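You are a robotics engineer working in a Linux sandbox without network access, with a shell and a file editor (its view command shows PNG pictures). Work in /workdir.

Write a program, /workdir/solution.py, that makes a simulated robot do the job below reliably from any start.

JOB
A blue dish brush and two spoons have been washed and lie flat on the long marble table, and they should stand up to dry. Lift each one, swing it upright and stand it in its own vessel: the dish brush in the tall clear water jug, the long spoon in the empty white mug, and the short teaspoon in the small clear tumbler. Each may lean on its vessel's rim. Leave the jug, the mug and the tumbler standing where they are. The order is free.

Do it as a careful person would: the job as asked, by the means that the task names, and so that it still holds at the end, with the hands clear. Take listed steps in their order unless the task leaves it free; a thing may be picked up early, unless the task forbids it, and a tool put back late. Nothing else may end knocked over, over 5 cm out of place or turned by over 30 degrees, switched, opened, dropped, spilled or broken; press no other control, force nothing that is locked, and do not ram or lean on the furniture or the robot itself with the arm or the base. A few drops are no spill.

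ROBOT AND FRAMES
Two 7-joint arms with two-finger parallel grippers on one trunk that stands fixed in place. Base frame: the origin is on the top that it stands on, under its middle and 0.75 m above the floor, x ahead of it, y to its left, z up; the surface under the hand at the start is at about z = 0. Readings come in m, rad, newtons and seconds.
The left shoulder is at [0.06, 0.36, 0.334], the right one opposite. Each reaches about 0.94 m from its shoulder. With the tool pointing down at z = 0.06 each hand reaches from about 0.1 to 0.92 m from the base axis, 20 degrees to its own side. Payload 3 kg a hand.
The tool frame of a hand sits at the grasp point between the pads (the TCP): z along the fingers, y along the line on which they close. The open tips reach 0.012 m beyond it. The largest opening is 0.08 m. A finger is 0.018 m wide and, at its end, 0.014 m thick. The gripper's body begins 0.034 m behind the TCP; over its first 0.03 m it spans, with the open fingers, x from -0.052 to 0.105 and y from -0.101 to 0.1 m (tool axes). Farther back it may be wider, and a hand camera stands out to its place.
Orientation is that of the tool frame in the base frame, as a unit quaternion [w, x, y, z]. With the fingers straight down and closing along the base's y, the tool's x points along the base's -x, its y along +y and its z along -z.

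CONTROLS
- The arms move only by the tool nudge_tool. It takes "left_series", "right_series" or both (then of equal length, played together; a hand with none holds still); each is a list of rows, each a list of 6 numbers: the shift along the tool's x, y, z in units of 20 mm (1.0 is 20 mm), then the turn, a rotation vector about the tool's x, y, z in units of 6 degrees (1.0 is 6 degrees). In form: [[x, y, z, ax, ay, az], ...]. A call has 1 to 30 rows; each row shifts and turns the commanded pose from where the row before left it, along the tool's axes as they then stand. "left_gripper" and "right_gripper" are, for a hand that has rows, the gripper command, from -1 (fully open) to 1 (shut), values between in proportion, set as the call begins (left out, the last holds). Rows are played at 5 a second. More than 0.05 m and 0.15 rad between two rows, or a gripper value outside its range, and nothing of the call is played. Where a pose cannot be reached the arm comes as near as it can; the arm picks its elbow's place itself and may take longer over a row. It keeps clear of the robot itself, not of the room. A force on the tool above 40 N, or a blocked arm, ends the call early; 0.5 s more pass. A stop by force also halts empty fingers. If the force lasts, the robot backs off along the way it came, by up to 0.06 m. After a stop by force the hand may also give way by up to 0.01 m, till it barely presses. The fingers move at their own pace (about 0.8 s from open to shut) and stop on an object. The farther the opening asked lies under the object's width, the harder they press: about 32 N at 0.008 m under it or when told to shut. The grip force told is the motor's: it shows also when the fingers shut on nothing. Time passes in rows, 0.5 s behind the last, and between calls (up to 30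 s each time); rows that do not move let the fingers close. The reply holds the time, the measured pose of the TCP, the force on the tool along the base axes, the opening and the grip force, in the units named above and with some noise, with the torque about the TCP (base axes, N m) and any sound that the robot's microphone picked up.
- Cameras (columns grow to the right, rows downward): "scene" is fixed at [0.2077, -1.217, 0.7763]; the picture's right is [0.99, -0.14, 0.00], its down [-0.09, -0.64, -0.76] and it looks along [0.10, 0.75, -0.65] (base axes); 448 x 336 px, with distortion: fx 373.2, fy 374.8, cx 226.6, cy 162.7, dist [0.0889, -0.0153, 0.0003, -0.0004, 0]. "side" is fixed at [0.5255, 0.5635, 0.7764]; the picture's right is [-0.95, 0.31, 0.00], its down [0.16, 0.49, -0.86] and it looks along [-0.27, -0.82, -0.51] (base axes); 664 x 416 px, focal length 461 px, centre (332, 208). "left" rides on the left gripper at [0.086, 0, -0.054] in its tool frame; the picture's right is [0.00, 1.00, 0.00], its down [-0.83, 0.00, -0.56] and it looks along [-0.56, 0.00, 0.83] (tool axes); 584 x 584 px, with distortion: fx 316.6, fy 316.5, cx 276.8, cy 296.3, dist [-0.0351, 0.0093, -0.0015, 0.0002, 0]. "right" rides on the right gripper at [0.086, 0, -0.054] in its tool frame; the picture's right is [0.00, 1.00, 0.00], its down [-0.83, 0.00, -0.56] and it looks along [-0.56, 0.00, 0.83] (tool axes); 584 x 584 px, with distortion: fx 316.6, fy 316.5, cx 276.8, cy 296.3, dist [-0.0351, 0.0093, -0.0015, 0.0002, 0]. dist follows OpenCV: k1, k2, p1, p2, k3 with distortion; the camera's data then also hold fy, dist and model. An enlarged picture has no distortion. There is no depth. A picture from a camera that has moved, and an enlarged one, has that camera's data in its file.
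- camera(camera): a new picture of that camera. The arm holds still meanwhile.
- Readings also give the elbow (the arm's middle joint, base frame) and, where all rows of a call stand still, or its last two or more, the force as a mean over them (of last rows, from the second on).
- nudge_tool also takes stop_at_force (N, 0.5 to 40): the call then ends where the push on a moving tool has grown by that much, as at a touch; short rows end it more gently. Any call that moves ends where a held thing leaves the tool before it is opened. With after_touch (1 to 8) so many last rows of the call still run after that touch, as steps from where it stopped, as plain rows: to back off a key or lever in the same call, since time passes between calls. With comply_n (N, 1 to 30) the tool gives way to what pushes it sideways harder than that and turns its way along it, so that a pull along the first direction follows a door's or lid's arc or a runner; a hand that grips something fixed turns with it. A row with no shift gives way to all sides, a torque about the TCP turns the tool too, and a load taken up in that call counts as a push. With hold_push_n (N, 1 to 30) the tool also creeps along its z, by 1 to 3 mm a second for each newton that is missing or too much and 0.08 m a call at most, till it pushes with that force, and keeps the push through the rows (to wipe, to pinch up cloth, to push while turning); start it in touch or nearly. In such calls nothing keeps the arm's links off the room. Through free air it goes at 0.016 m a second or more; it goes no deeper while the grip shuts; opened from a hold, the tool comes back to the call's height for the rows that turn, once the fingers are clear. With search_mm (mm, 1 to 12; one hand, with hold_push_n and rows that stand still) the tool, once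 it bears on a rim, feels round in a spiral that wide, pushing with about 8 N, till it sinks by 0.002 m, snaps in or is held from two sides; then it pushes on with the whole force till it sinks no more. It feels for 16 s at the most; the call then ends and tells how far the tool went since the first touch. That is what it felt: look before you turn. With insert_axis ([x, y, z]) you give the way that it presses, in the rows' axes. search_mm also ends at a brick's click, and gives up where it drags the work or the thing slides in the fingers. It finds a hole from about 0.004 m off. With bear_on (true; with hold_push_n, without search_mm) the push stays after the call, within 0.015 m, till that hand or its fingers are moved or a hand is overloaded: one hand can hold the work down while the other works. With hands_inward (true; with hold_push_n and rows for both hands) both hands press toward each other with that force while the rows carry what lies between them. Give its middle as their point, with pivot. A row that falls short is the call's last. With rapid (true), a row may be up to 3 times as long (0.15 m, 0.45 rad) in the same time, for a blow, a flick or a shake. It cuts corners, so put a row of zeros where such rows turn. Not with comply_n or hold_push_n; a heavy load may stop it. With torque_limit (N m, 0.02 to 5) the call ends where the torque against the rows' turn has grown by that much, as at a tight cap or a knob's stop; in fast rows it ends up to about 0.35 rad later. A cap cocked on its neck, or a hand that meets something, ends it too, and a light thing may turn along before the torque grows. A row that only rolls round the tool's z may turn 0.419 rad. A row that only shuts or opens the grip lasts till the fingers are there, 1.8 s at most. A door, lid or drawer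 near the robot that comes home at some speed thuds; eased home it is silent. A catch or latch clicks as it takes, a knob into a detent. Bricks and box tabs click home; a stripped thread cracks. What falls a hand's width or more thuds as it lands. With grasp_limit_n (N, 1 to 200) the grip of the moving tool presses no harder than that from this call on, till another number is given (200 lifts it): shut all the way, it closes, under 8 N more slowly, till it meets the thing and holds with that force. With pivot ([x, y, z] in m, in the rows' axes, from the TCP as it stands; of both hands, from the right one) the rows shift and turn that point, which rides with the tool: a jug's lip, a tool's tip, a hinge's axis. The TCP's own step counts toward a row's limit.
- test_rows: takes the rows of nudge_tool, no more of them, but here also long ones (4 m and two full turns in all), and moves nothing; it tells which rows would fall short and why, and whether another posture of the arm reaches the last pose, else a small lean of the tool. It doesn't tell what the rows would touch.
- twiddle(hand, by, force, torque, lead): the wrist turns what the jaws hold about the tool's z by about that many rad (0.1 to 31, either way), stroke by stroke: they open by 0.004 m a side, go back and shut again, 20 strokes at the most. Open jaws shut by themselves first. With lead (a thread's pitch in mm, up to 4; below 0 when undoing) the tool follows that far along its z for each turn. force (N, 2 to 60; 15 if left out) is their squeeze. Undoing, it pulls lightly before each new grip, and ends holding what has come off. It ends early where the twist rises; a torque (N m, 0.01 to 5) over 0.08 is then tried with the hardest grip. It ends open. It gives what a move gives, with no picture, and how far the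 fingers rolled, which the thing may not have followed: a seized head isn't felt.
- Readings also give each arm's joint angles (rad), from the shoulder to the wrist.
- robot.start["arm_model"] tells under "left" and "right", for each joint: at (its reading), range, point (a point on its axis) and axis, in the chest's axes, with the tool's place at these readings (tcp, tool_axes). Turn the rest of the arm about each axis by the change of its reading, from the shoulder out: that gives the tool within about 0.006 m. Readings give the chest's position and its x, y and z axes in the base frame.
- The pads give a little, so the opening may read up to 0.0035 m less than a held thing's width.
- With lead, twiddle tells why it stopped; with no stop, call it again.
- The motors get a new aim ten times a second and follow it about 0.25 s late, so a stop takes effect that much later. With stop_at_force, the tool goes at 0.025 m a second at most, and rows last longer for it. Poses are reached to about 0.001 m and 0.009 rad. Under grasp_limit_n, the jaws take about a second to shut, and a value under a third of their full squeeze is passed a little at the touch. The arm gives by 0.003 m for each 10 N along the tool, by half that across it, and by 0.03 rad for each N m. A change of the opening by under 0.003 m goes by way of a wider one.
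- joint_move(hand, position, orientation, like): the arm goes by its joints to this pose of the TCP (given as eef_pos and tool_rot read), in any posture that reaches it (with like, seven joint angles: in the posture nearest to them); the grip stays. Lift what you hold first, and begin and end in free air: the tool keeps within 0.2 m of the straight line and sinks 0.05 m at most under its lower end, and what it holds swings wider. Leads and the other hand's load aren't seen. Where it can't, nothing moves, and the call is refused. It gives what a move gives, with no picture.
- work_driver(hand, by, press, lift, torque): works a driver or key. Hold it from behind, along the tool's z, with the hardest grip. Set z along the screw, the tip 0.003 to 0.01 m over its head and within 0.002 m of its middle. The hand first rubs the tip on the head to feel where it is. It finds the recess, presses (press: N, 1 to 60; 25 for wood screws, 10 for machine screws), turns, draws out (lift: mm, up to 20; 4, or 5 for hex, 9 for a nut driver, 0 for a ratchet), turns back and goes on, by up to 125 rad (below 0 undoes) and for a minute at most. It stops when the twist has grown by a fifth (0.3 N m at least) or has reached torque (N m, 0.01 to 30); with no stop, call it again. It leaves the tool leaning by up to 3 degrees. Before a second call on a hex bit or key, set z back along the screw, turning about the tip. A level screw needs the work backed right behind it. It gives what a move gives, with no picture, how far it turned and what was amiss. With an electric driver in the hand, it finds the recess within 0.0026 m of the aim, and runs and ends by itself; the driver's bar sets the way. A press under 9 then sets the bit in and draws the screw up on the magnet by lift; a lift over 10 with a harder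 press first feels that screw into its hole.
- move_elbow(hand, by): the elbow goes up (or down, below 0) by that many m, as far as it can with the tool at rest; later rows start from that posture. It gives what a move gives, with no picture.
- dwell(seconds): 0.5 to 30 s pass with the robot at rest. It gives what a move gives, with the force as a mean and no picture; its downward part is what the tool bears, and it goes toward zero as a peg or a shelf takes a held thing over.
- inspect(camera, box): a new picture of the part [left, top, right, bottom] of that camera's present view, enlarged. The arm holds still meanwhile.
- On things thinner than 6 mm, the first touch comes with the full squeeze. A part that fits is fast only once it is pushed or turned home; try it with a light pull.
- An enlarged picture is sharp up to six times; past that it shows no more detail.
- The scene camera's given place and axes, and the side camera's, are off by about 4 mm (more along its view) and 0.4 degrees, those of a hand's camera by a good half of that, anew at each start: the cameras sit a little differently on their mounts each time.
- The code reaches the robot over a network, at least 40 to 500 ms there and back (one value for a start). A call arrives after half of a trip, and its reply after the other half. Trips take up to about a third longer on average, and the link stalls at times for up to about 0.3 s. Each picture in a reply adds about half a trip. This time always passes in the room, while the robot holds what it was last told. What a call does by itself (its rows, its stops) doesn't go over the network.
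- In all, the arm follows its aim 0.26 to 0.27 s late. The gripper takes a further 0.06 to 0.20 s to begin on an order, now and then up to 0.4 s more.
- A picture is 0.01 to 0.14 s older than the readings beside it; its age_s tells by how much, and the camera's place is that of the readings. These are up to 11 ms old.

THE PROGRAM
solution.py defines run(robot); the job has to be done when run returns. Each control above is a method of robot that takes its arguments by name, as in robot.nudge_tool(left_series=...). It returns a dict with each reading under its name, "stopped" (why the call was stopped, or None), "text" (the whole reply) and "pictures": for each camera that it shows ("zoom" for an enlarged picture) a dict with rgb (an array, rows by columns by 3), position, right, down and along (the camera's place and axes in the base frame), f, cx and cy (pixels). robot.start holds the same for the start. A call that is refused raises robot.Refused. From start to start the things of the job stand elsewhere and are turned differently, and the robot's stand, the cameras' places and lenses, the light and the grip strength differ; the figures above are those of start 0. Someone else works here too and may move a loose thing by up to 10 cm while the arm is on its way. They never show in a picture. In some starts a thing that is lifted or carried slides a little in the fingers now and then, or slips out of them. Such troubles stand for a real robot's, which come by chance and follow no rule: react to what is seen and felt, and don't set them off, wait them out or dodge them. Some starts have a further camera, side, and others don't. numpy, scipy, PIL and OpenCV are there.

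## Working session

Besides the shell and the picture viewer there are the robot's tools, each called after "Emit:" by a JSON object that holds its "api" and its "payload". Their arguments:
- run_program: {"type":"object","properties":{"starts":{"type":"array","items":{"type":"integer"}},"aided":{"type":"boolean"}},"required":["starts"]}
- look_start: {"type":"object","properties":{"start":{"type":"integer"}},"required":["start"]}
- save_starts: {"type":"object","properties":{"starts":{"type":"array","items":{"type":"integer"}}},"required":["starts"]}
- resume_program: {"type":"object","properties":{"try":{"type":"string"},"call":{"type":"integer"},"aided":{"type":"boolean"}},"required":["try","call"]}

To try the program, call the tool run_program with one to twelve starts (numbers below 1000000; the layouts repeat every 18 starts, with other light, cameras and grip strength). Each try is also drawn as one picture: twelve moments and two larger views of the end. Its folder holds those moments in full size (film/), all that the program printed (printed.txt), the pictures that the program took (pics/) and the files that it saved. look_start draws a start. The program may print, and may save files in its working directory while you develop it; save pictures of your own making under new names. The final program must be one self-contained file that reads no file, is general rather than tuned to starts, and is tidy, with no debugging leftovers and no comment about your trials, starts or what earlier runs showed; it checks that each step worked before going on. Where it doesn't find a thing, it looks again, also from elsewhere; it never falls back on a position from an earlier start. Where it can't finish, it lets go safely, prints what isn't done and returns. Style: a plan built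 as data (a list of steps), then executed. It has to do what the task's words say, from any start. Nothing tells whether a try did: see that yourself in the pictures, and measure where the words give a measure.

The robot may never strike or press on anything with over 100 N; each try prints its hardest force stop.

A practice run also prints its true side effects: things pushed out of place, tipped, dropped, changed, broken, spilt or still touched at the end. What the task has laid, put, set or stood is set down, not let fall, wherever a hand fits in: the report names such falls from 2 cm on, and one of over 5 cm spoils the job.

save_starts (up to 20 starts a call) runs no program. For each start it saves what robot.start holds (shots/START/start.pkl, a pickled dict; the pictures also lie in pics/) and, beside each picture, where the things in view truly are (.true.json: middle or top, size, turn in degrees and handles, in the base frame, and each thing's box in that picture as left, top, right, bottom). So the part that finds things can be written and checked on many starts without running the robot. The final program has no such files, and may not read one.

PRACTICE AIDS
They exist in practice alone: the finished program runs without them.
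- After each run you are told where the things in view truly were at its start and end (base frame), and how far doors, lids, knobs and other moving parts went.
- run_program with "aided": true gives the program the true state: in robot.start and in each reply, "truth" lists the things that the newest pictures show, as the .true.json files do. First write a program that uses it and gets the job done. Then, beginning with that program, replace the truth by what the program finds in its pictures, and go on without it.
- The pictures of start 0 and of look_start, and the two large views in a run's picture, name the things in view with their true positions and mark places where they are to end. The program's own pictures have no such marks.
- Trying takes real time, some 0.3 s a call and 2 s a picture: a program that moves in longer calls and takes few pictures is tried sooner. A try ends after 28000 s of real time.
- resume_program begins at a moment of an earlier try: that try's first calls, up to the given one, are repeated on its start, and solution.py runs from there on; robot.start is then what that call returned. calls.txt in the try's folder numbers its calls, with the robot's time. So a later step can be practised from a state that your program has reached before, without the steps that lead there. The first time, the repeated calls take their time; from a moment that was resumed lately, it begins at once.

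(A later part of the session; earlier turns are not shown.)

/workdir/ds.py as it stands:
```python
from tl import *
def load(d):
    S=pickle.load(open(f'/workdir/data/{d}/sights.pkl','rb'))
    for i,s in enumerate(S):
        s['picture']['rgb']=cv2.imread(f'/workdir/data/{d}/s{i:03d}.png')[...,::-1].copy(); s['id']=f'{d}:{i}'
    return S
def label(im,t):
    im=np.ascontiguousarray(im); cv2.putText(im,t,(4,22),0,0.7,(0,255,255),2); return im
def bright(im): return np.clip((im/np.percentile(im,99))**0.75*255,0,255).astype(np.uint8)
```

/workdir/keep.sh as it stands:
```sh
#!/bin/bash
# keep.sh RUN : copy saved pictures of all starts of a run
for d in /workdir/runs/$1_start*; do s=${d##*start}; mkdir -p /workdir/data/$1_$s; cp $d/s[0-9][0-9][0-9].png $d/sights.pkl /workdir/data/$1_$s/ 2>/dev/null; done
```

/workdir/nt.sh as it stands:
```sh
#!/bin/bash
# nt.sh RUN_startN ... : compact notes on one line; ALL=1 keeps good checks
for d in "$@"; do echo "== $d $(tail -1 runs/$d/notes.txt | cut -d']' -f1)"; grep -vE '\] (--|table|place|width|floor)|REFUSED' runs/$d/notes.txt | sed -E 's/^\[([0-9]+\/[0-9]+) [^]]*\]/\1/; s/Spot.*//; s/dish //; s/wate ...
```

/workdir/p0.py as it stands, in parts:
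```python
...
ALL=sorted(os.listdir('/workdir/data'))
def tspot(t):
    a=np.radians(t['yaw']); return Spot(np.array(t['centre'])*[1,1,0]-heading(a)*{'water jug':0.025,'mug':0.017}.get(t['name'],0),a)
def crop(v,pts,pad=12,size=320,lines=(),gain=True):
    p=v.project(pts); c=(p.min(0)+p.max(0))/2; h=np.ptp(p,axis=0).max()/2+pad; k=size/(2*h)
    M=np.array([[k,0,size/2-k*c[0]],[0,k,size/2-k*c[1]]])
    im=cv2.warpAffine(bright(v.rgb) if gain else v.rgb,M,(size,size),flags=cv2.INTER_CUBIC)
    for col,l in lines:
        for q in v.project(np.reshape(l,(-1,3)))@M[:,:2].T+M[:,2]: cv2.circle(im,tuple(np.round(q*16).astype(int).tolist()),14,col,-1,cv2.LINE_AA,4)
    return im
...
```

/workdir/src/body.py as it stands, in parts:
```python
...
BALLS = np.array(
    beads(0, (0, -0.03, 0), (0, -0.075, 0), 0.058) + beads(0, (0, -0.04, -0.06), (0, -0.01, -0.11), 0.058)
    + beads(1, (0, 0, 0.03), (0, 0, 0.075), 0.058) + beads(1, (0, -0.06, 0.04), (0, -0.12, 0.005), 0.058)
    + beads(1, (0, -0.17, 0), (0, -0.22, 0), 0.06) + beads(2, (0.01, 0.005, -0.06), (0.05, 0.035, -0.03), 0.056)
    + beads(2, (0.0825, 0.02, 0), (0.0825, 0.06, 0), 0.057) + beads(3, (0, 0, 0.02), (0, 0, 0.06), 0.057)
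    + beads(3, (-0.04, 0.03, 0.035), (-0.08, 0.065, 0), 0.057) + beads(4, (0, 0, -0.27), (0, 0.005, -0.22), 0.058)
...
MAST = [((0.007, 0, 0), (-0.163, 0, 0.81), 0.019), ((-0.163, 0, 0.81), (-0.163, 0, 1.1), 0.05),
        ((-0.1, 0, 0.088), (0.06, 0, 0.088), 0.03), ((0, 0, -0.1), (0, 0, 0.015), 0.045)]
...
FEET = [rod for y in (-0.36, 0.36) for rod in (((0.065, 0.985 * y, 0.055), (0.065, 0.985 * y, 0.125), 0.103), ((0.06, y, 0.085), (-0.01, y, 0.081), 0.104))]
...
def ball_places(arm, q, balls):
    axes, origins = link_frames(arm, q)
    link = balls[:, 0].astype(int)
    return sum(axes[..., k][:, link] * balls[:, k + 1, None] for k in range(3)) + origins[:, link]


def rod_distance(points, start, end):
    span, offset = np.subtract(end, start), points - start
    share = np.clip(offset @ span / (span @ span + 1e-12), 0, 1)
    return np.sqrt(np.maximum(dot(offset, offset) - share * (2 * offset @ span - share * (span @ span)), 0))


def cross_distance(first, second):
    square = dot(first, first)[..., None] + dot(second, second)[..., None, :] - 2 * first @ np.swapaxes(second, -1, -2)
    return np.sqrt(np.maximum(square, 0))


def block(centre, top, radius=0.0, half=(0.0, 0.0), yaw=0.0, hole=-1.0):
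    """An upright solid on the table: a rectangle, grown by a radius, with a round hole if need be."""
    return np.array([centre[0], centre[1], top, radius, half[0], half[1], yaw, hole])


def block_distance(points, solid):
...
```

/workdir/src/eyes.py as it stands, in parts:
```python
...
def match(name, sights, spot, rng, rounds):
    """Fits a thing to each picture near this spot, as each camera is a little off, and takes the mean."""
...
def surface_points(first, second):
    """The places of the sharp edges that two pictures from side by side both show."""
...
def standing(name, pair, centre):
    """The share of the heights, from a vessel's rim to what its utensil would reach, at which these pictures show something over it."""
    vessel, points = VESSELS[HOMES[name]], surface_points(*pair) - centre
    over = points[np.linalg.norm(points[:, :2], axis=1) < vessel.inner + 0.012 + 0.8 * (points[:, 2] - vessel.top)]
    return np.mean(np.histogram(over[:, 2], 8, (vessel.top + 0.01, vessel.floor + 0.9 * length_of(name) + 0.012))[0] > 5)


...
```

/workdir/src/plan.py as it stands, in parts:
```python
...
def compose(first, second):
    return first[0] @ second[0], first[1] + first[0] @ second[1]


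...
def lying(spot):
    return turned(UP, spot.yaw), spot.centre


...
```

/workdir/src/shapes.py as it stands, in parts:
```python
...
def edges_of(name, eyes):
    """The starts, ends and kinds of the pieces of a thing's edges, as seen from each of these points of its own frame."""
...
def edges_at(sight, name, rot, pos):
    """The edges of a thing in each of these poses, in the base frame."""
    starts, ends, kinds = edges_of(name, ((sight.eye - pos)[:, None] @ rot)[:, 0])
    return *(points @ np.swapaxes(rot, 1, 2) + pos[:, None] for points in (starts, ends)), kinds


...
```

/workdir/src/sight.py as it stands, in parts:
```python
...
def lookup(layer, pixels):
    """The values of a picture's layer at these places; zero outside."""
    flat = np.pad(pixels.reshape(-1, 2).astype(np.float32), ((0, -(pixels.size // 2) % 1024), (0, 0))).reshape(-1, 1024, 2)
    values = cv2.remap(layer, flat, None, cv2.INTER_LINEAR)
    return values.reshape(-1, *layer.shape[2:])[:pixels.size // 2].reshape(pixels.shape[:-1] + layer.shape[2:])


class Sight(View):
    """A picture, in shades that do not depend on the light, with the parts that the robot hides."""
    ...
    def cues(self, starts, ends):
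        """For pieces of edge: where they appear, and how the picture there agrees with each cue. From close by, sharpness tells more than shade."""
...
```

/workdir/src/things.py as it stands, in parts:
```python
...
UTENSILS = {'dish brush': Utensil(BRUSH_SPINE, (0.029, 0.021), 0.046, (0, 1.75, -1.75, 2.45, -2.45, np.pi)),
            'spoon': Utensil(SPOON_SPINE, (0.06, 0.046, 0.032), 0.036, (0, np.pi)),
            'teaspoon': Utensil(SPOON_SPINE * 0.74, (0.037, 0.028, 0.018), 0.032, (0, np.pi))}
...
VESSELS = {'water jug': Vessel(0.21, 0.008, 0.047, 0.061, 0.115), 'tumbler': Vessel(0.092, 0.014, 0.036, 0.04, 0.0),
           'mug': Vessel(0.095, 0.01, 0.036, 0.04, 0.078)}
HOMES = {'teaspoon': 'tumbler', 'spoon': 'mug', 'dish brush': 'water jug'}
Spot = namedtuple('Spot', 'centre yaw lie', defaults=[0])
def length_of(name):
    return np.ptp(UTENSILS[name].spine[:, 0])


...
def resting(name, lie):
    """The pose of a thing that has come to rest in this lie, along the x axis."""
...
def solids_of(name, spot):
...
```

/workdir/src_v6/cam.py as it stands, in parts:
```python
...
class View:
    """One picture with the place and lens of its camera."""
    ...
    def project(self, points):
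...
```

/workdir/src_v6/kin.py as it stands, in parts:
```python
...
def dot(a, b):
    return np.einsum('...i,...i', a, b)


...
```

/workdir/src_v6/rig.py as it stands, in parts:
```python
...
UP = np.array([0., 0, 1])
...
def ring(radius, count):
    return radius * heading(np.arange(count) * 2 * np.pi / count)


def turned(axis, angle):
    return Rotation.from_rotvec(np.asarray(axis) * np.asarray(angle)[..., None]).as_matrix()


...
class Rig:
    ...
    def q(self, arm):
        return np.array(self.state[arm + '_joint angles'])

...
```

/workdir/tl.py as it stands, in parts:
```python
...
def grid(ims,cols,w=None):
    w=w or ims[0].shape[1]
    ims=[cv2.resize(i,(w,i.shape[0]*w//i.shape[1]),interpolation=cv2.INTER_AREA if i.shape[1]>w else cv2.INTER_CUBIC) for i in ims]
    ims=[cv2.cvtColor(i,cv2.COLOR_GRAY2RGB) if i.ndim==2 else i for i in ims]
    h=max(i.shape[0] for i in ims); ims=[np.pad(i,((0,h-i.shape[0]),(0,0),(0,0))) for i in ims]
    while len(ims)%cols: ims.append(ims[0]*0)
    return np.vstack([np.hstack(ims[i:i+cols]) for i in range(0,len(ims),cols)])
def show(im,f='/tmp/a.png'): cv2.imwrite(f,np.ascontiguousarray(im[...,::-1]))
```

```bash
cd /workdir; ./keep.sh 031; cat /tmp/m0 | cut -c1-300; grep -hE '\] (empty|stands)' runs/031_start*/notes.txt | sed -E 's/^\[[^]]*\] //; s/dish //; s/water //' | sort | uniq -c | tr '\n' ';'; echo; for s in 122 123 124 125 130 131 132 134; do ./nt.sh 031_start$s | sed -E 's/\|[0-9\/]+ (empty|stands)[^|]*//g; s/[0-9\/]+ empty[^|]*\|//g' | tr '|' '\n' | grep -vE 'seat [a-z]+ [12] (1\.|\.9|\.8)[0-9]* .* e -?[0-5] -?[0-3] -?[0-3]$' | tr '\n' '|'; echo; done
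```

```text
7 ++++++++++++++++a4+++++++++++a done 3 {'j': 110, 'c': 52, 'n': 73} 78s drag left spoon 2.284 [-0.02 -0.178 0.044] [ 0.016 - | shift right brush (0.945, 0.099, 0.576, 1.0, 0.0) sk [] 
8 +++++++++++++++++++++a20++++a done 3 {'j': 119, 'c': 52, 'n': 75} 120s shift left teaspoon (1.42, 0.028, 0.349, 1.0, 0.0) s | shift right brush (0.37, 0.099, -0.175, -1.0, 0.0) s [] 
9 ++++++a4+a3++++++++++++++a3+a3+a3+++++++a done 3 {'j': 161, 'c': 64, 'n': 110} 239s drag left teaspoon 3.749 [0.012 0.493 0.031] [ 0.811 | shift left spoon (1.345, 0.057, 0.576, 1.0, 0.0) ski | shift left teaspoon (2.645, 0.078, -0.785, -1.0, -0. | shift left teaspoon (1.7, 0.067, -0.349, 1.0, 0.2
14 ++++++++++++++++++a-a+b++a-a11+b3+++a done 3 {'j': 114, 'c': 52, 'n': 76} 95s shift right teaspoon (1.025, 0.067, -0.576, -1.0, 0. | shift left spoon (0.12, 0.076, 0.0, 1.0, 0.0) skim  [] 
15 ++++++++++++++++++++a-a3+b+++a4+++++a done 3 {'j': 114, 'c': 58, 'n': 93} 125s shift left teaspoon (0.12, 0.056, 0.0, 1.0, 0.0) ski | shift left spoon (0.12, 0.076, -0.0, -1.0, 0.0) skim | shift right brush (2.77, 0.139, -0.175, 1.0, 0.419)  | shift right brush (1.645, 0.074, 0.785, 1.0, 0.0) sk 
16 ++++++++++++++++a3++++a-a6+b4+++a3+a done 3 {'j': 120, 'c': 52, 'n': 75} 120s shift left spoon (1.98, 0.011, 0.349, 1.0, 0.0) skim | shift right brush (0.2, 0.119, -0.0, -1.0, 0.0) skim [] 
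17 ++++++++++++++++++++++a6+a done 3 {'j': 97, 'c': 52, 'n': 76} 132s shift right spoon (0.12, 0.076, 0.0, 1.0, 0.0) skim  | shift right brush (0.12, 0.099, -0.0, -1.0, 0.0) ski [] 
      1 empty jug 0.0;      1 empty jug 0.125;      1 empty jug 0.25;      2 empty jug 0.5;      2 empty jug 0.625;      2 empty jug 0.875;      3 empty mug 0.0;      2 empty mug 0.125;      2 empty mug 0.25;      1 empty mug 1.0;      2 empty tumbler 0.0;      2 empty tumbler 0.125;      5 empty tumbler 0.25;      8 stands brush 1.0;      1 stands spoon 0.75;      3 stands spoon 0.875;      4 stands spoon 1.0;      4 stands teaspoon 0.0;      9 stands teaspoon 0.375;      3 stands teaspoon 0.5;      2 stands teaspoon 0.625;      3 stands teaspoon 0.875;
== 031_start122 [289/69 1189s 263M|33/11 close jug .88 .77 e -3 2 22|56/22 shift right tsp (1.02, .07, -0.34, -1.0, .0) skim |61/23 recheck tsp .58 1.39 e 0 9 4|71/25 lift right tsp (0.0, .03, .78, 1.0, .0) 1.72|115/34 shift left spoon (0.12, .07, .0, 1.0, .0) skim |143/37 lift right spoon (0.0, .06, .78, 1.0, .0) 1.77|169/40 STOP nudge_tool in row 9 the held thing left the tool|169/40 !! the spoon slipped out of the fingers|176/42 lift right spoon (0.0, .06, .78, 1.0, .0) 1.00|189/45 STOP nudge_tool in row 14 the held thing left the tool|189/45 !! the spoon slipped out of the fingers|196/47 lift right spoon (0.0, .06, .78, 1.0, .0) .91|216/52 seat spoon 1 .74 [ 54.  44. -19.  -2.] e 2 -0 0|219/53 seat spoon 2 .72 [ 54.  44. -20.  -2.] e 1 -1 -0|219/53 doubt jug -0.07 1.05|224/54 recheck mug .62 1.19 e -5 -4|246/60 lift right brush (0.0, .02, .78, 1.0, .0) 2.93|271/65 seat brush 1 .82 [29. 35.  6.  1.] e 1 -1 -5|274/66 seat brush 2 .86 [29. 35.  6.  1.] e 0 -2 -4||
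== 031_start123 [292/63 1204s 260M|68/22 shift left tsp (0.12, .05, .0, 1.0, .0) skim |91/25 lift right tsp (0.0, .03, .78, 1.0, .0) 1.29|124/31 seat tsp 2 .74 [40. 44. -0. -1.] e 0 0 -1|139/34 shift left spoon (0.12, .07, -0.0, -1.0, .0) skim |156/36 recheck spoon .49 1.05 e 0 0 1|162/37 lift right spoon (0.0, .06, .78, 1.0, .0) 1.93|188/42 seat spoon 1 .93 [65. 48. -2.  .] e -7 -0 1|188/42 recheck mug .60 .36 e 2 5|206/46 shift right brush (2.77, .13, -0.17, 1.0, .41) skim |221/48 recheck brush .59 .61 e -4 -5 0|227/49 !! the brush is not where it was|237/51 shift right brush (1.64, .07, .78, 1.0, .0) skim |252/54 lift right brush (0.0, .02, .78, 1.0, .0) 1.48||
== 031_start124 [368/91 1458s 262M|59/22 lift right tsp (0.0, .03, .78, 1.0, .0) 2.78|72/24 !! the fingers came down on something beside the tsp|77/25 guess tsp .72 .25 e -297 -341 -82|80/26 close tsp .14 1.17 e -302 -342 -88|87/28 close tsp .50 1.17 e -3 2 4|99/32 close tsp .61 1.33 e -2 1 -1|114/36 !! the tsp is not to be found|115/36 shift left spoon (1.73, .01, .17, -1.0, .0) skim |129/38 recheck spoon .50 1.05 e 7 2 0|133/38 STOP nudge_tool in row 1 the force on the tool passed its limit at 40 N (the readin|135/39 lift right spoon (0.0, .06, .78, 1.0, .0) 2.29|164/44 seat spoon 1 .72 [ 55.  47. 177.  -1.] e 5 -0 1|164/44 recheck mug .61 .55 e -2 5|167/45 seat spoon 2 .63 [ 56.  47. 178.  -1.] e 5 0 2|190/50 lift right tsp (0.0, .03, .78, 1.0, .0) 3.06|203/54 seat tsp 1 .97 [30. 19.  . -1.] e 8 -0 2|213/55 seat tsp 1 .99 [30. 17. -1. -1.] e 7 0 1|216/56 seat tsp 2 .96 [30. 18. -1. -1.] e 7 0 2|231/59 !! the tsp is not seen in the tumbler|249/66 guess tsp .72 .83 e -275 -1 18 lie 0/115|255/67 close tsp .37 1.25 e -235 13 117 lie 0/115|260/68 guess tsp .70 1.07 e 117 -262 -137 lie 0/115|262/69 close tsp .61 1.20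 e 123 -259 -138 lie 0/115|266/70 guess tsp .63 .90 e 43 -455 -130 lie 0/115|272/71 close tsp .33 1.26 e 46 -456 -130 lie 0/115|276/72 guess tsp .77 .37 e 129 -601 -43 lie 0/115|282/73 close tsp .62 1.17 e 107 -610 -46 lie 0/115|286/74 guess tsp .57 .61 e 539 46 -52 lie 0/115|290/75 guess tsp .58 .38 e 499 93 140 lie 0/115|290/75 !! the tsp is not to be found|291/75 shift right brush (0.37, .09, -0.17, -1.0, .0) skim |314/78 lift right brush (0.0, .02, .78, 1.0, .0) 2.39|347/85 recheck jug .52 .45 e 4 5 51|368/91 !! the tsp stands already||
== 031_start125 [324/69 1354s 273M|50/20 guess spoon .83 3.59 e -119 -120 -116|55/21 close spoon .66 1.16 e -119 -123 -115|64/24 lift right tsp (1.0, .03, .68, 1.0, .0) 3.91|89/29 seat tsp 1 .85 [ 32.  34. 180.   .] e 6 0 3|90/29 TEST right hand would fall short: row 13, 14 (row 13: the arm would meet the robot's|95/30 seat tsp 1 .92 [ 34.  33. 179.   .] e 4 0 4|98/31 seat tsp 2 .83 [ 34.  33. 179.  -0.] e 4 -0 4|113/34 shift left spoon (0.2, .09, -0.0, -1.0, .0) skim |131/36 recheck spoon .61 1.11 e 3 -5 -1|137/37 lift right spoon (2.2, .03, .68, 1.0, .0) 4.87|158/41 seat spoon 1 .94 [28. 43.  6.  1.] e 6 -1 -8|168/42 seat spoon 1 0 [28. 43.  6.  1.] e 4 -2 9|168/42 !! the spoon is not seen in the hand|175/43 seat spoon 1 0 [28. 43.  6.  1.] e 4 -2 11|175/43 !! the spoon is not seen in the hand|194/45 lift right spoon (0.0, .06, .78, 1.0, .0) 2.44|218/50 seat spoon 1 .55 [ 45.  36. 275. -10.] e 11 6 1|221/51 seat spoon 2 .45 [ 43.  35. 273. -11.] e 12 7 1|226/52 recheck mug .58 1.43 e -4 3|228/52 !! the spoon did not meet the floor of the mug|237/53 seat spoon 1 .62 [ 48.  40. 273. -11.] e 7 1 0|240/54 seat spoon 2 .48 [ 52.  49. 272. -10.] e 4 -6 0|255/57 shift right brush (0.12, .09, .0, 1.0, .0) skim |265/58 recheck brush .99 1.05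 e -8 0 -0|276/60 recheck brush 1.02 1.05 e -8 0 -0|276/60 lift right brush (0.0, .02, .78, 1.0, .0) 3.97||
== 031_start130 [359/82 1308s 249M|67/22 lift left tsp (0.0, .03, .78, 1.0, .0) 1.19|90/28 seat tsp 2 .88 [ 30.  49. 182.  -1.] e 6 1 4|105/31 !! the tsp is not seen in the tumbler|121/38 guess tsp .63 .29 e 136 341 166 lie 0/54|125/39 close tsp .05 1.43 e 132 342 168 lie 0/54|128/40 guess tsp .76 1.06 e 277 399 65 lie 0/54|132/41 close tsp .73 1.21 e 278 401 64 lie 0/54|137/42 guess tsp .78 2.19 e 277 400 64 lie 0/54|141/43 close tsp .64 1.34 e 281 402 62 lie 0/54|146/44 guess tsp .74 3.43 e 279 401 63 lie 0/54|153/45 close tsp .52 1.26 e 278 403 66 lie 0/54|156/46 guess tsp .49 .40 e -521 -44 -116 lie 0/54|159/47 guess tsp .0 .1 e -357 206 -8 lie 0/54|159/47 !! the tsp is not to be found|160/47 shift right spoon (0.77, .10, -0.17, -1.0, .0) skim |188/50 lift right spoon (0.0, .06, .78, 1.0, .0) 1.27|199/52 recheck spoon .93 1.5 e -18 22 -2|199/52 !! the spoon is not where it was|207/54 shift left spoon (1.77, .10, -0.17, -1.0, .20) skim |221/55 recheck spoon .63 1.03 e -8 -0 -3|225/56 recheck spoon .66 .93 e -11 -1 -3|229/56 STOP nudge_tool in row 1 the force on the tool passed its limit at 40 N (the readin|231/57 lift right spoon (0.0, .06, .78, 1.0, .0) 2.05|271/64 recheck mug .75 1.10 e -7 8|289/70 !! the tsp stands already|290/70 shift left brush (0.12, .09, .0, 1.0, .0) skim |314/73 recheck brush .98 1.11 e -8 2 0|314/73 lift right brush (0.0, .02, .78, 1.0, .0) 2.36||
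== 031_start131 [270/60 1260s 255M|64/22 shift left tsp (0.12, .05, .0, 1.0, .0) skim |86/25 recheck tsp .59 1.5 e 2 -0 -0|86/25 lift right tsp (0.0, .03, .78, 1.0, .0) 1.22|131/34 !! the tsp is not seen in the tumbler|135/36 !! the tsp stands already|136/36 shift right spoon (0.12, .07, .0, 1.0, .0) skim |155/39 lift right spoon (0.0, .06, .78, 1.0, .0) 2.04|196/48 shift left brush (0.37, .09, .17, -1.0, .0) skim |219/51 lift right brush (0.0, .02, .78, 1.0, .0) 2.12|260/58 recheck jug .59 .47 e 3 -1 -1||
== 031_start132 [322/72 1278s 258M|58/21 guess tsp .89 1.07 e 14 5 2|63/22 close tsp 1.09 .55 e 11 3 0|63/22 shift right tsp (3.60, .00, .78, 1.0, .20) skim |69/23 recheck tsp 1.09 .69 e 11 0 -0|74/24 !! the fingers shut beside the tsp|80/25 guess tsp .78 .38 e 19 1 -3|83/26 close tsp .98 .66 e 11 -1 0|83/26 shift right tsp (2.73, .00, .87, 1.0, .0) skim |99/27 recheck tsp 1.14 .69 e 8 1 0|103/28 recheck tsp 1.02 .69 e 8 1 -0|109/29 lift right tsp (0.0, .03, .78, 1.0, .0) .54|132/35 seat tsp 2 .77 [30. 43.  4.  .] e 2 0 1|147/38 !! the tsp is not seen in the tumbler|156/42 !! the tsp stands already|157/42 shift left spoon (0.2, .09, -0.0, -1.0, .0) skim |183/45 lift right spoon (0.0, .06, .78, 1.0, .0) 1.72|208/50 seat spoon 1 .77 [57. 44. -3. -1.] e 2 -0 -0|211/51 seat spoon 2 .76 [58. 43. -2. -0.] e 2 1 -1|226/54 shift right brush (0.45, .11, .17, -1.0, .0) skim |247/57 recheck brush .79 1.26 e 11 -2 -0|247/57 lift right brush (0.0, .02, .78, 1.0, .0) 2.86|267/61 !! there is no room for the hand over the jug|268/61 !! there is no room for the hand over the jug|280/63 lift right brush (0.0, .02, .78, 1.0, .0) 1.01|304/68 seat brush 1 .95 [27. 47.  .  .] e -3 0 5||
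== 031_start134 [261/59 1092s 264M|66/22 shift left tsp (1.45, .01, .17, 1.0, .0) skim |90/25 lift right tsp (0.0, .03, .78, 1.0, .0) 1.20|116/30 seat tsp 1 .92 [ 30.  49. 182.  -0.] e 6 1 4|119/31 seat tsp 2 .88 [ 29.  48. 182.  -0.] e 6 1 5|134/34 doubt tumbler .19 1.25|144/38 lift right spoon (1.0, .06, .68, 1.0, .0) 3.96|194/47 shift right brush (0.37, .09, -0.17, -1.0, .0) skim |220/50 lift right brush (0.0, .02, .78, 1.0, .0) 2.25|252/57 recheck jug .54 .42 e 1 3 -3||
```

```bash
cd /workdir && cat rl.py | head -30; python3 rl.py 031_start124 126 136 | cut -c1-260; python3 rl.py 031_start130 224 232 | cut -c1-260
```

```text
import json,sys,numpy as np
np.set_printoptions(precision=3,suppress=True,linewidth=220)
d,a,b=sys.argv[1],int(sys.argv[2]),int(sys.argv[3]); names=sys.argv[4:]
for l in open(f'runs/{d}/log.jsonl'):
    e=json.loads(l)
    if not a<=e['n']<=b: continue
    if 'refused' in e: print(e['n'],e['call'],'REFUSED',e['refused']); continue
    r=e['reply']; kw=e['kw']
    arm=kw.get('hand') or kw.get('camera') or ('left' if 'left_series' in kw else 'right')
    s=f"{e['n']} {e['call'][:6]} {arm[0]} "
    if arm+'_series' in kw: s+=f"rows {len(kw[arm+'_series'])} g {kw.get(arm+'_gripper')} f {kw.get('stop_at_force')} "
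    if arm+'_eef_pos' in r: s+=f"t {r['time']} p {np.array(r[arm+'_eef_pos'])} w {r[arm+'_grip_width']} ff {r[arm+'_finger_force']} F {r[arm+'_force']} q {np.round(r[arm+'_joint angles'],2).tolist() if '-q' in names else ''}"
    if r.get('stopped'): s+=' STOP '+r['stopped'][:70]
    for k in r:
        if 'sound' in k or 'heard' in k: s+=f' {k}={r[k]}'
    print(s)
    for t in r.get('truth',[]):
        if t['name'] in names: print('      ',t['name'],t['centre'],'yaw',t['yaw'],'tilt',t['tilt'],{k:v for k,v in t.items() if k not in('name','centre','yaw','tilt','handles','box','size')} or '')
126 nudge_ l rows 10 g None f 4 t 288.6 p [ 0.158 -0.183  0.033] w 0.0363 ff 0.1 F [0.4, -0.7, 0.5] q 
127 nudge_ l rows 4 g None f 3 t 290.3 p [ 0.158 -0.184  0.018] w 0.0363 ff 0.1 F [0.0, 0.5, 0.0] q 
128 nudge_ l rows 2 g None f 3 t 291.6 p [ 0.159 -0.183  0.014] w 0.0363 ff 0.0 F [0.6, 0.0, 0.5] q 
129 camera l 
130 nudge_ l rows 3 g 1.0 f None t 295.2 p [ 0.159 -0.183  0.014] w 0.0112 ff 35.0 F [0.0, 0.1, -0.4] q 
131 nudge_ l rows 14 g None f None t 299.0 p [ 0.23  -0.106  0.019] w 0.0112 ff 35.0 F [-0.8, 0.0, 1.1] q 
132 nudge_ l rows 3 g None f 3 t 300.5 p [ 0.231 -0.107  0.014] w 0.0113 ff 34.8 F [-0.2, -0.3, -0.3] q 
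133 nudge_ l rows 3 g 0.10000000000000009 f None t 301.7 p [ 0.231 -0.106  0.014] w 0.019 ff 0.2 F [0.7, -0.1, 0.1] q  STOP stopped in row 1 (left hand): the force on the tool passed its limit a
134 nudge_ l rows 6 g None f None t 303.8 p [ 0.23  -0.106  0.074] w 0.0191 ff 0.1 F [0.7, 0.1, 0.4] q 
135 camera l 
136 joint_ l t 312.0 p [ 0.343 -0.085  0.149] w 0.0191 ff 0.0 F [0.3, 0.0, 0.0] q 
224 nudge_ l rows 3 g None f 3 t 416.3 p [0.069 0.169 0.014] w 0.0359 ff 0.0 F [0.1, 0.5, -1.0] q 
225 camera l 
226 nudge_ l rows 3 g 1.0 f None t 419.1 p [0.069 0.169 0.014] w 0.0062 ff 27.3 F [0.2, -0.8, -0.1] q 
227 nudge_ l rows 10 g None f None t 422.4 p [0.134 0.122 0.017] w 0.0062 ff 27.0 F [-0.1, 0.3, -0.6] q 
228 nudge_ l rows 3 g None f 3 t 423.6 p [0.135 0.122 0.014] w 0.0062 ff 26.6 F [0.3, 0.8, -1.1] q 
229 nudge_ l rows 3 g 0.10000000000000009 f None t 424.6 p [0.135 0.122 0.014] w 0.0252 ff 0.0 F [-1.2, 0.8, 0.3] q  STOP stopped in row 1 (left hand): the force on the tool passed its limit a
230 nudge_ l rows 6 g None f None t 426.4 p [0.135 0.122 0.074] w 0.0243 ff 0.1 F [1.0, 0.4, 0.7] q 
231 camera l 
232 joint_ l t 434.9 p [0.12  0.061 0.122] w 0.0243 ff 0.1 F [-0.3, -0.1, -0.3] q 
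```

```bash
cd /workdir && python3 rl.py 031_start124 68 74 teaspoon | cut -c1-220; sed -n '/lift right teaspoon/,/not to be found/p' runs/031_start124/notes.txt | head -32 | cut -c1-110; cat > v2.py <<'E'
from p0 import *
# v2.py data i j ... : crops round the task's thing (or name=...) with truth dot
d=sys.argv[1]; S=load(d); ims=[]; name=None; full=False
for a in sys.argv[2:]:
    if a=='full': full=True; continue
    if not a.isdigit(): name=a.replace('_',' '); continue
    s=S[int(a)]; v=View(s['picture']); n=name or s['task']; t=s['truth'][n]
    if full: ims.append(label(cv2.resize(bright(v.rgb),(420,420)),a)); continue
    ims.append(label(crop(v,np.array(t['centre'])+ring(0.55*(length_of(n) if n in UTENSILS else 0.2),8),10,320,[((255,0,0),t['centre'])]),a))
show(grid(ims,3 if full else 4))
E
python3 v2.py 031_124 teaspoon 23 24 25 27 28 29 31 32
```

```text
68 nudge_ r rows 4 g None f None t 145.4 p [ 0.238 -0.394  0.064] w 0.0321 ff 0.1 F [-0.5, 0.3, 1.6] q 
       teaspoon [0.208, -0.373, 0.007] yaw 143.0 tilt 0 {'foot_top_z': [0.0, 0.014]}
69 camera r 
       teaspoon [0.208, -0.373, 0.007] yaw 143.0 tilt 0 {'foot_top_z': [0.0, 0.014]}
70 nudge_ r rows 9 g None f 4 t 149.7 p [ 0.236 -0.393  0.035] w 0.0321 ff 0.1 F [0.4, -0.5, -0.5] q 
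       teaspoon [0.208, -0.373, 0.007] yaw 143.0 tilt 0 {'foot_top_z': [0.0, 0.014]}
71 nudge_ r rows 4 g None f 3 t 151.5 p [ 0.236 -0.395  0.025] w 0.0321 ff 0.1 F [-0.4, 0.0, -0.6] q  STOP stopped in row 4 (right hand): the force on the tool changed by as muc
       teaspoon [0.208, -0.373, 0.007] yaw 143.0 tilt 0 {'foot_top_z': [0.0, 0.014]}
72 nudge_ r rows 2 g None f 3 t 152.8 p [ 0.236 -0.394  0.025] w 0.0321 ff 0.0 F [-0.5, -0.3, 0.1] q  STOP stopped in row 2 (right hand): the force on the tool changed by as muc
       teaspoon [0.208, -0.373, 0.007] yaw 143.0 tilt 0 {'foot_top_z': [0.0, 0.014]}
73 nudge_ r rows 3 g -0.1499999999999999 f None t 154.6 p [ 0.236 -0.394  0.025] w 0.046 ff 0.1 F [0.0, -0.6, -0.3] q 
       teaspoon [0.208, -0.373, 0.007] yaw 143.0 tilt 0 {'foot_top_z': [0.0, 0.014]}
74 nudge_ r rows 11 g None f None t 157.8 p [ 0.234 -0.395  0.132] w 0.046 ff 0.1 F [1.0, -0.6, -0.2] q 
       teaspoon [0.208, -0.373, 0.007] yaw 143.0 tilt 0 {'foot_top_z': [0.0, 0.014]}
[59/22 280s 251M] lift right teaspoon (0.0, 0.037, 0.785, 1.0, 0.0) 2.783
[67/23 303s 251M] recheck teaspoon 0.793 1.5 e -1 -1 1
[69/24 309s 251M] recheck teaspoon 0.818 1.5 e -0 -0 1
[72/24 316s 251M] SETBACK the fingers came down on something beside the teaspoon
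[77/25 333s 251M] guess teaspoon 0.722 0.254 e -297 -341 -82
[80/26 342s 251M] close teaspoon 0.147 1.176 e -302 -342 -88
[84/27 357s 251M] guess teaspoon 0.693 1.619 e -5 0 1
[87/28 370s 251M] close teaspoon 0.503 1.173 e -3 2 4
[90/29 389s 251M] guess teaspoon 0.657 3.395 e -3 1 2
[93/30 408s 251M] close teaspoon 0.721 1.304 e -0 -6 -3
[96/31 429s 251M] guess teaspoon 0.68 5.378 e -1 -2 -1
[99/32 445s 251M] close teaspoon 0.617 1.333 e -2 1 -1
[102/33 465s 251M] guess teaspoon 0.686 7.491 e -1 -2 -2
[105/34 481s 251M] close teaspoon 0.676 1.264 e 1 -5 -4
[110/35 504s 257M] guess teaspoon 0.701 9.215 e -1 -2 -2
[114/36 525s 257M] close teaspoon 0.633 1.346 e 0 2 1
[114/36 525s 257M] SETBACK the teaspoon is not to be found
[190/50 879s 257M] lift right teaspoon (0.0, 0.037, 0.785, 1.0, 0.0) 3.061
[194/51 892s 257M] recheck teaspoon 1.26 1.5 e 0 -1 -0
[196/52 898s 257M] recheck teaspoon 1.146 1.5 e -0 -1 -0
[200/53 908s 257M] recheck teaspoon 1.112 1.319 e -4 -1 0
[201/53 911s 257M] width 0.007 None
[203/54 921s 257M] seat teaspoon 1 0.972 [30. 19.  0. -1.] e 8 -0 2
[203/54 922s 257M] place 2.736
[213/55 957s 257M] seat teaspoon 1 0.999 [30. 17. -1. -1.] e 7 0 1
[213/55 959s 257M] recheck tumbler 0.745 1.149 e 1 -3
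[216/56 979s 257M] seat teaspoon 2 0.968 [30. 18. -1. -1.] e 7 0 2
[221/57 999s 257M] recheck tumbler 1.048 1.456 e 1 -3
[224/57 1013s 257M] floor -0.009
[231/59 1029s 257M] stands teaspoon 0.0
[231/59 1029s 257M] SETBACK the teaspoon is not seen in the tumbler
[235/61 1038s 257M] stands teaspoon 0.0
```

View /tmp/a.png

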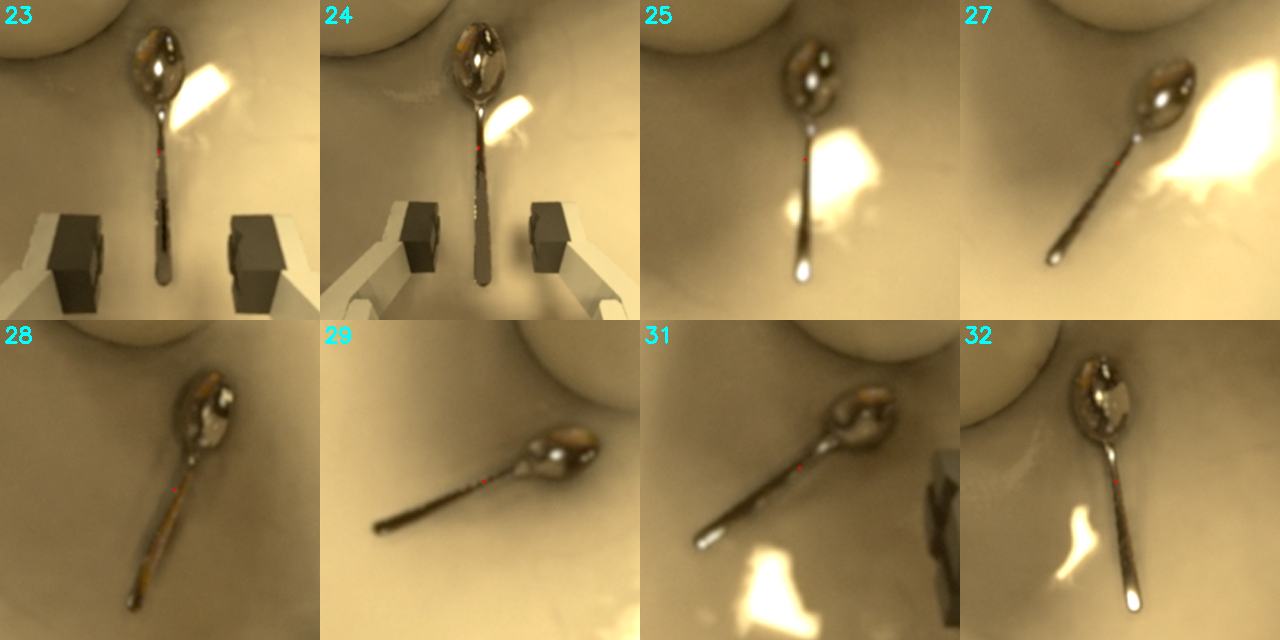

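```bash
cd /workdir && python3 rl.py 031_start124 70 72 -q | cut -c1-220; python3 rl.py 031_start124 197 200 -q | cut -c1-220; cat > v3.py <<'E'
from p0 import *
# v3.py name data:i:ex:ey ... crops round truth+error
name=sys.argv[1]; ims=[]
for a in sys.argv[2:]:
    d,i,x,y=a.split(':'); s=load(d)[int(i)]; v=View(s['picture']); t=s['truth'][name]
    c=np.array(t['centre'])*[1,1,0]+turned(UP,np.radians(t['yaw']))@[float(x)/1000,float(y)/1000,0]
    ims.append(label(crop(v,c+ring(0.09,8),10,320,[((255,0,0),c)]),a.split(':')[1]+' %.2f %.2f'%tuple(c[:2])))
show(grid(ims,4))
E
python3 v3.py teaspoon 031_130:41:278:401 031_130:43:278:401 031_124:69:123:-259 031_124:73:107:-610; python3 - <<'E'
import os; os.chdir('/workdir')
from p0 import *
S=load('031_124'); s=S[24]; q=np.array(s['state']['right_joint angles'])
import json
for l in open('runs/031_start124/log.jsonl'):
    e=json.loads(l)
    if e['n']==72: q=np.array(e['reply']['right_joint angles'])
P=ball_places('right',q[None],BALLS)[0]
for n,t in s['truth'].items():
    d=np.min([block_distance(P,x) for x in solids_of(n,tspot(t))],0)-BALLS[:,4]; print(n,d.min().round(3),BALLS[d.argmin(),0])
for c,y in(((0.585,-0.13),-88),((0.41,-0.2),-93)):
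    d=block_distance(P,block(c,0.09,0,(0.116,0.066),np.radians(y)))-BALLS[:,4]; print(c,d.min().round(3),BALLS[d.argmin()],P[d.argmin()])
print((P[:,2]-BALLS[:,4]).min())
E
```

```text
70 nudge_ r rows 9 g None f 4 t 149.7 p [ 0.236 -0.393  0.035] w 0.0321 ff 0.1 F [0.4, -0.5, -0.5] q [-1.86, -1.22, 1.93, 2.73, 1.24, 1.7, -0.68]
71 nudge_ r rows 4 g None f 3 t 151.5 p [ 0.236 -0.395  0.025] w 0.0321 ff 0.1 F [-0.4, 0.0, -0.6] q [-1.88, -1.23, 1.97, 2.72, 1.26, 1.7, -0.69] STOP stopped in row 4 (right hand): the force on the tool changed by as mu
72 nudge_ r rows 2 g None f 3 t 152.8 p [ 0.236 -0.394  0.025] w 0.0321 ff 0.0 F [-0.5, -0.3, 0.1] q [-1.88, -1.23, 1.97, 2.72, 1.26, 1.7, -0.69] STOP stopped in row 2 (right hand): the force on the tool changed by as mu
197 nudge_ r rows 8 g None f 4 t 435.2 p [ 0.235 -0.394  0.035] w 0.0321 ff 0.1 F [0.1, -0.2, 0.1] q [-2.07, 1.18, 1.14, 2.77, -1.05, 1.37, 1.03]
198 nudge_ r rows 4 g None f 3 t 436.9 p [ 0.235 -0.392  0.019] w 0.0321 ff 0.0 F [-0.1, -0.5, -0.8] q [-2.03, 1.2, 1.08, 2.74, -1.1, 1.35, 1.04]
199 nudge_ r rows 3 g None f 3 t 438.5 p [ 0.234 -0.393  0.016] w 0.0321 ff 0.0 F [-0.4, -0.7, 0.4] q [-2.03, 1.2, 1.07, 2.74, -1.11, 1.34, 1.04]
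200 camera r 
dish brush 0.162 7.0
water jug 0.192 5.0
spoon 0.195 7.0
mug 0.182 5.0
teaspoon 0.026 7.0
tumbler 0.013 7.0
(0.585, -0.13) 0.14 [ 4.     0.     0.09  -0.055  0.036] [ 0.417 -0.33   0.204]
(0.41, -0.2) 0.023 [ 7.     0.     0.082 -0.052  0.022] [ 0.316 -0.351  0.062]
0.027566553947876084
```

View /tmp/a.png

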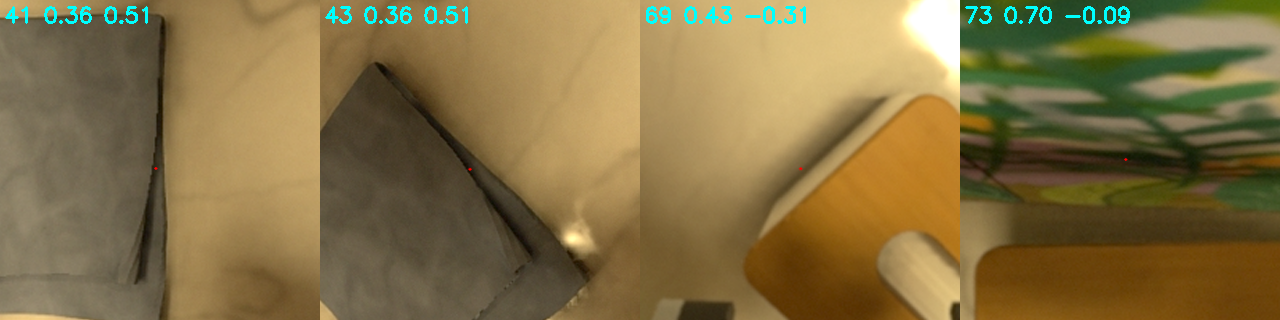

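```bash
cd /workdir && export OMP_NUM_THREADS=1 && python3 - <<'E'
from p0 import *
import json
for l in open('runs/031_start124/log.jsonl'):
    e=json.loads(l)
    if e['n']==72: r=e['reply']; q=np.array(r['right_joint angles']); print(r['stopped'],r['right_elbow'],r['right_ft_torque'])
P=ball_places('right',q[None],BALLS)[0]; O=ball_places('left',np.array(r['left_joint angles'])[None],BALLS)[0]
for a,b,t in MAST+FEET[:2]:
    d=rod_distance(P,a,b)-t-BALLS[:,4]+(BALLS[:,0]<2); print(d.min().round(3),BALLS[d.argmin(),0],end=' | ')
D=cross_distance(P,P)-BALLS[:,4]-BALLS[:,4:]
for i in range(8):
    for j in range(i+3,8): print(i,j,D[BALLS[:,0]==i][:,BALLS[:,0]==j].min().round(3),end='; ')
print((cross_distance(P,O)-BALLS[:,4]-BALLS[:,4:]).min())
for k in range(8): print(k,P[BALLS[:,0]==k].mean(0).round(2),end=' ')
E
ls runs/031_start124/film | head -20
```

```text
stopped in row 2 (right hand): the force on the tool changed by as much as was asked; the commanded pose now lies on the row's line, as far along as the tool got [0.2242, -0.0884, 0.4089] [-0.02, -0.01, 0.01]
0.176 2.0 | 0.411 2.0 | 0.227 2.0 | 0.304 2.0 | 0.035 7.0 | 0.045 7.0 | 0 3 0.221; 0 4 0.209; 0 5 0.188; 0 6 0.187; 0 7 0.118; 1 4 0.088; 1 5 0.132; 1 6 0.182; 1 7 0.144; 2 5 0.281; 2 6 0.337; 2 7 0.306; 3 6 0.273; 3 7 0.279; 4 7 0.033; 0.2651535008275856
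0 [ 0.02 -0.35  0.29] 1 [ 0.11 -0.28  0.37] 2 [ 0.19 -0.09  0.39] 3 [ 0.26 -0.11  0.42] 4 [ 0.38 -0.29  0.25] 5 [ 0.35 -0.46  0.2 ] 6 [ 0.33 -0.42  0.12] 7 [ 0.28 -0.42  0.08] 00_0s.png
01_22s.png
02_47s.png
03_94s.png
04_133s.png
05_168s.png
06_226s.png
07_299s.png
08_379s.png
09_532s.png
10_663s.png
11_804s.png
```

```bash
cd /workdir && export OMP_NUM_THREADS=1 && cat > p29.py <<'E'
from p0 import *
import re,glob
res=[]
def parts(v,name,sp):
    rot,pos=compose(lying(sp),resting(name,sp.lie)); starts,ends,kinds=edges_at(v,name,rot[None],pos[None]); middle,cues=v.cues(starts,ends)
    sc,sh=dot(cues,kinds)[0],lookup(v.shown,middle)[0]; opp=np.roll(np.arange(len(kinds))[::-1],-1); sc,sh=sc-0.8*np.maximum(sc-sc[opp],0),sh*sh[opp]
    x=edges_of(name,10*UP[None])[0][0,:,0]; b=x>0.17*length_of(name); al=cues[0,:,0]; al=al-0.8*np.maximum(al-al[opp],0)
    return [(s*sh)[m].sum()/(sh[m].sum()+1e-6) for s in (sc,al) for m in (~b,b)]+[sh[b].mean()]
for d in [d for d in ALL if d[:3] in('029','030','031')][int(sys.argv[1])::2]:
    S=load(d)
    for l in open('runs/%s_start%s/notes.txt'%tuple(d.split('_'))):
        m=re.match(r'\[\d+/(\d+).*\] close (spoon|teaspoon) (\S+) (\S+) e (\S+) (\S+) (\S+)( lie (\S+)/)?',l)
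        if not m: continue
        s=S[int(m[1])]; name=m[2]; t=s['truth'][name]; e=np.array([float(m[k]) for k in(5,6,7)]); v=Sight(s['picture'],s['camera'],s['state']); a=np.radians(t['yaw'])
        sp=Spot((np.array(t['centre'])+turned(UP,a)@np.r_[e[:2]/1000,0])*[1,1,0],a+np.radians(e[2]),np.radians(float(m[9] or 0)))
        f=match(name,[v],sp,rng,5); print('POS' if np.abs(e).max()<25 else 'NEG',m[3],'%.2f'%f.quality,name,s['id'],np.round(parts(v,name,f.spot),2))
E
(python3 p29.py 0 > /tmp/a0 & python3 p29.py 1 > /tmp/a1; wait); cat /tmp/a0 /tmp/a1 | sort | awk '$1=="NEG"||$2<0.9'; cat /tmp/a0 /tmp/a1 | wc -l
```

```text
NEG 0.058 0.06 teaspoon 031_130:39 [ 0.1  -0.03  0.16 -0.03  1.  ]
NEG 0.147 0.15 teaspoon 031_124:26 [0.07 0.16 0.08 0.12 1.  ]
NEG 0.335 0.33 teaspoon 031_124:71 [ 0.52 -0.11  0.61 -0.19  1.  ]
NEG 0.371 0.42 teaspoon 031_124:67 [0.5  0.03 0.54 0.16 1.  ]
NEG 0.522 0.52 teaspoon 031_130:45 [ 0.65  0.03  0.72 -0.02  1.  ]
NEG 0.612 0.61 teaspoon 031_124:69 [0.72 0.08 0.8  0.05 1.  ]
NEG 0.626 0.62 teaspoon 031_124:73 [0.55 0.33 0.53 0.37 1.  ]
NEG 0.642 0.64 teaspoon 031_130:43 [0.76 0.07 0.78 0.02 1.  ]
NEG 0.666 0.67 spoon 031_125:21 [0.46 0.53 0.53 0.56 0.54]
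NEG 0.735 0.74 teaspoon 031_130:41 [0.85 0.13 0.8  0.08 1.  ]
POS 0.454 0.46 spoon 030_115:61 [0.45 0.1  0.39 0.06 1.  ]
POS 0.455 0.46 spoon 030_115:63 [0.55 0.03 0.64 0.04 1.  ]
POS 0.503 0.50 teaspoon 031_124:28 [0.5  0.1  0.55 0.15 1.  ]
POS 0.617 0.62 teaspoon 031_124:32 [0.51 0.26 0.72 0.51 1.  ]
POS 0.633 0.63 teaspoon 031_124:36 [0.57 0.26 0.61 0.54 1.  ]
POS 0.637 0.63 teaspoon 029_113:16 [0.55 0.32 0.67 0.3  1.  ]
POS 0.648 0.62 teaspoon 030_108:16 [0.48 0.41 0.47 0.35 1.  ]
POS 0.662 0.66 teaspoon 030_117:16 [0.   0.54 0.   0.56 0.88]
POS 0.667 0.67 teaspoon 030_115:21 [0.38 0.55 0.61 0.54 1.  ]
POS 0.676 0.67 teaspoon 031_124:34 [0.62 0.28 0.66 0.16 1.  ]
POS 0.721 0.71 teaspoon 031_124:30 [0.64 0.22 0.72 0.13 1.  ]
POS 0.721 0.72 teaspoon 030_118:56 [0.37 0.57 0.45 0.6  1.  ]
POS 0.771 0.76 teaspoon 029_112:16 [0.46 0.66 0.53 0.61 1.  ]
POS 0.774 0.77 teaspoon 030_111:16 [0.47 0.64 0.48 0.68 1.  ]
POS 0.809 0.81 spoon 030_117:15 [0.41 0.75 0.71 0.84 1.  ]
POS 0.822 0.83 teaspoon 031_134:22 [0.41 0.82 0.35 0.79 1.  ]
POS 0.825 0.82 spoon 031_134:21 [0.54 0.65 0.72 0.67 1.  ]
POS 0.828 0.83 spoon 030_115:59 [0.67 0.5  0.68 0.51 1.  ]
POS 0.837 0.84 teaspoon 029_114:19 [0.58 0.   0.68 0.   0.  ]
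POS 0.837 0.84 teaspoon 031_125:24 [0.67 0.48 0.65 0.62 0.62]
POS 0.841 0.85 spoon 030_120:15 [0.66 0.41 0.81 0.75 1.  ]
POS 0.844 0.84 teaspoon 031_124:50 [0.54 0.64 0.65 0.73 1.  ]
POS 0.844 0.86 teaspoon 029_113:18 [0.45 0.68 0.58 0.65 1.  ]
POS 0.846 0.85 spoon 031_122:42 [0.59 0.59 0.62 0.64 1.  ]
POS 0.855 0.86 spoon 030_111:48 [0.7  0.5  0.73 0.59 1.  ]
POS 0.891 0.89 teaspoon 029_112:22 [0.44 0.81 0.63 0.79 1.  ]
79
```

```bash
cd /workdir && export OMP_NUM_THREADS=1 && cat > p30.py <<'E'
from p0 import *
R=[]
for d in [d for d in ALL if d[:3]>='031']:
    S=load(d); I=[i for i,s in enumerate(S) if 'look_twice' in s['why']]
    for a,b in zip(I[::2],I[1::2]):
        V=[Sight(S[i]['picture'],S[i]['camera'],S[i]['state']) for i in(a,b)]
        if (V[1].eye-V[0].eye)@V[0].axes[:,0]<0: V=V[::-1]
        s=S[b]
        if 'stands' in s['why']: name=s['task']
        else: name=min(HOMES,key=lambda n:np.linalg.norm(V[0].project(tspot(s['truth'][HOMES[n]]).centre+VESSELS[HOMES[n]].top*UP)-[290,200]) if HOMES[n] in s['truth'] else 1e9)
        c=tspot(s['truth'][HOMES[name]]).centre
        for v in V: v.layers={}
        R.append((s['id'],name,'stands' in s['why'],c,[(S[i]['picture'],S[i]['camera'],S[i]['state']) for i in((a,b) if np.allclose(V[0].eye,S[a]['picture']['position']) else (b,a))],s['truth'].get(name)))
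pickle.dump(R,open('/tmp/pairs.pkl','wb')); print(len(R))
E
python3 p30.py; cat > p31.py <<'E'
from p0 import *
R=pickle.load(open('/tmp/pairs.pkl','rb')); ims=[]
for id,name,pos,c,P,t in R:
    V=[Sight(*p) for p in P]; q=standing(name,V,c)
    if (q<0.45)==pos or (not pos and q>0.2):
        X=surface_points(*V)-c; ve=VESSELS[HOMES[name]]; r=np.linalg.norm(X[:,:2],axis=1); over=(r<ve.inner+0.012+0.8*(X[:,2]-ve.top))&(X[:,2]>ve.top+0.01)&(X[:,2]<ve.floor+0.9*length_of(name)+0.012)
        ims.append(label(crop(V[0],c+np.vstack([ring(ve.inner,8)+ve.top*UP,ring(ve.inner,8)+(ve.top+0.05)*UP]),15,216,[((255,0,0),(X[over]+c)[::2])]),'%s %s %.1f'%(id[4:],'P' if pos else 'N',q)))
show(grid(ims[:30],6)); print(len(ims))
E
python3 p31.py
```

```text
63
27
```

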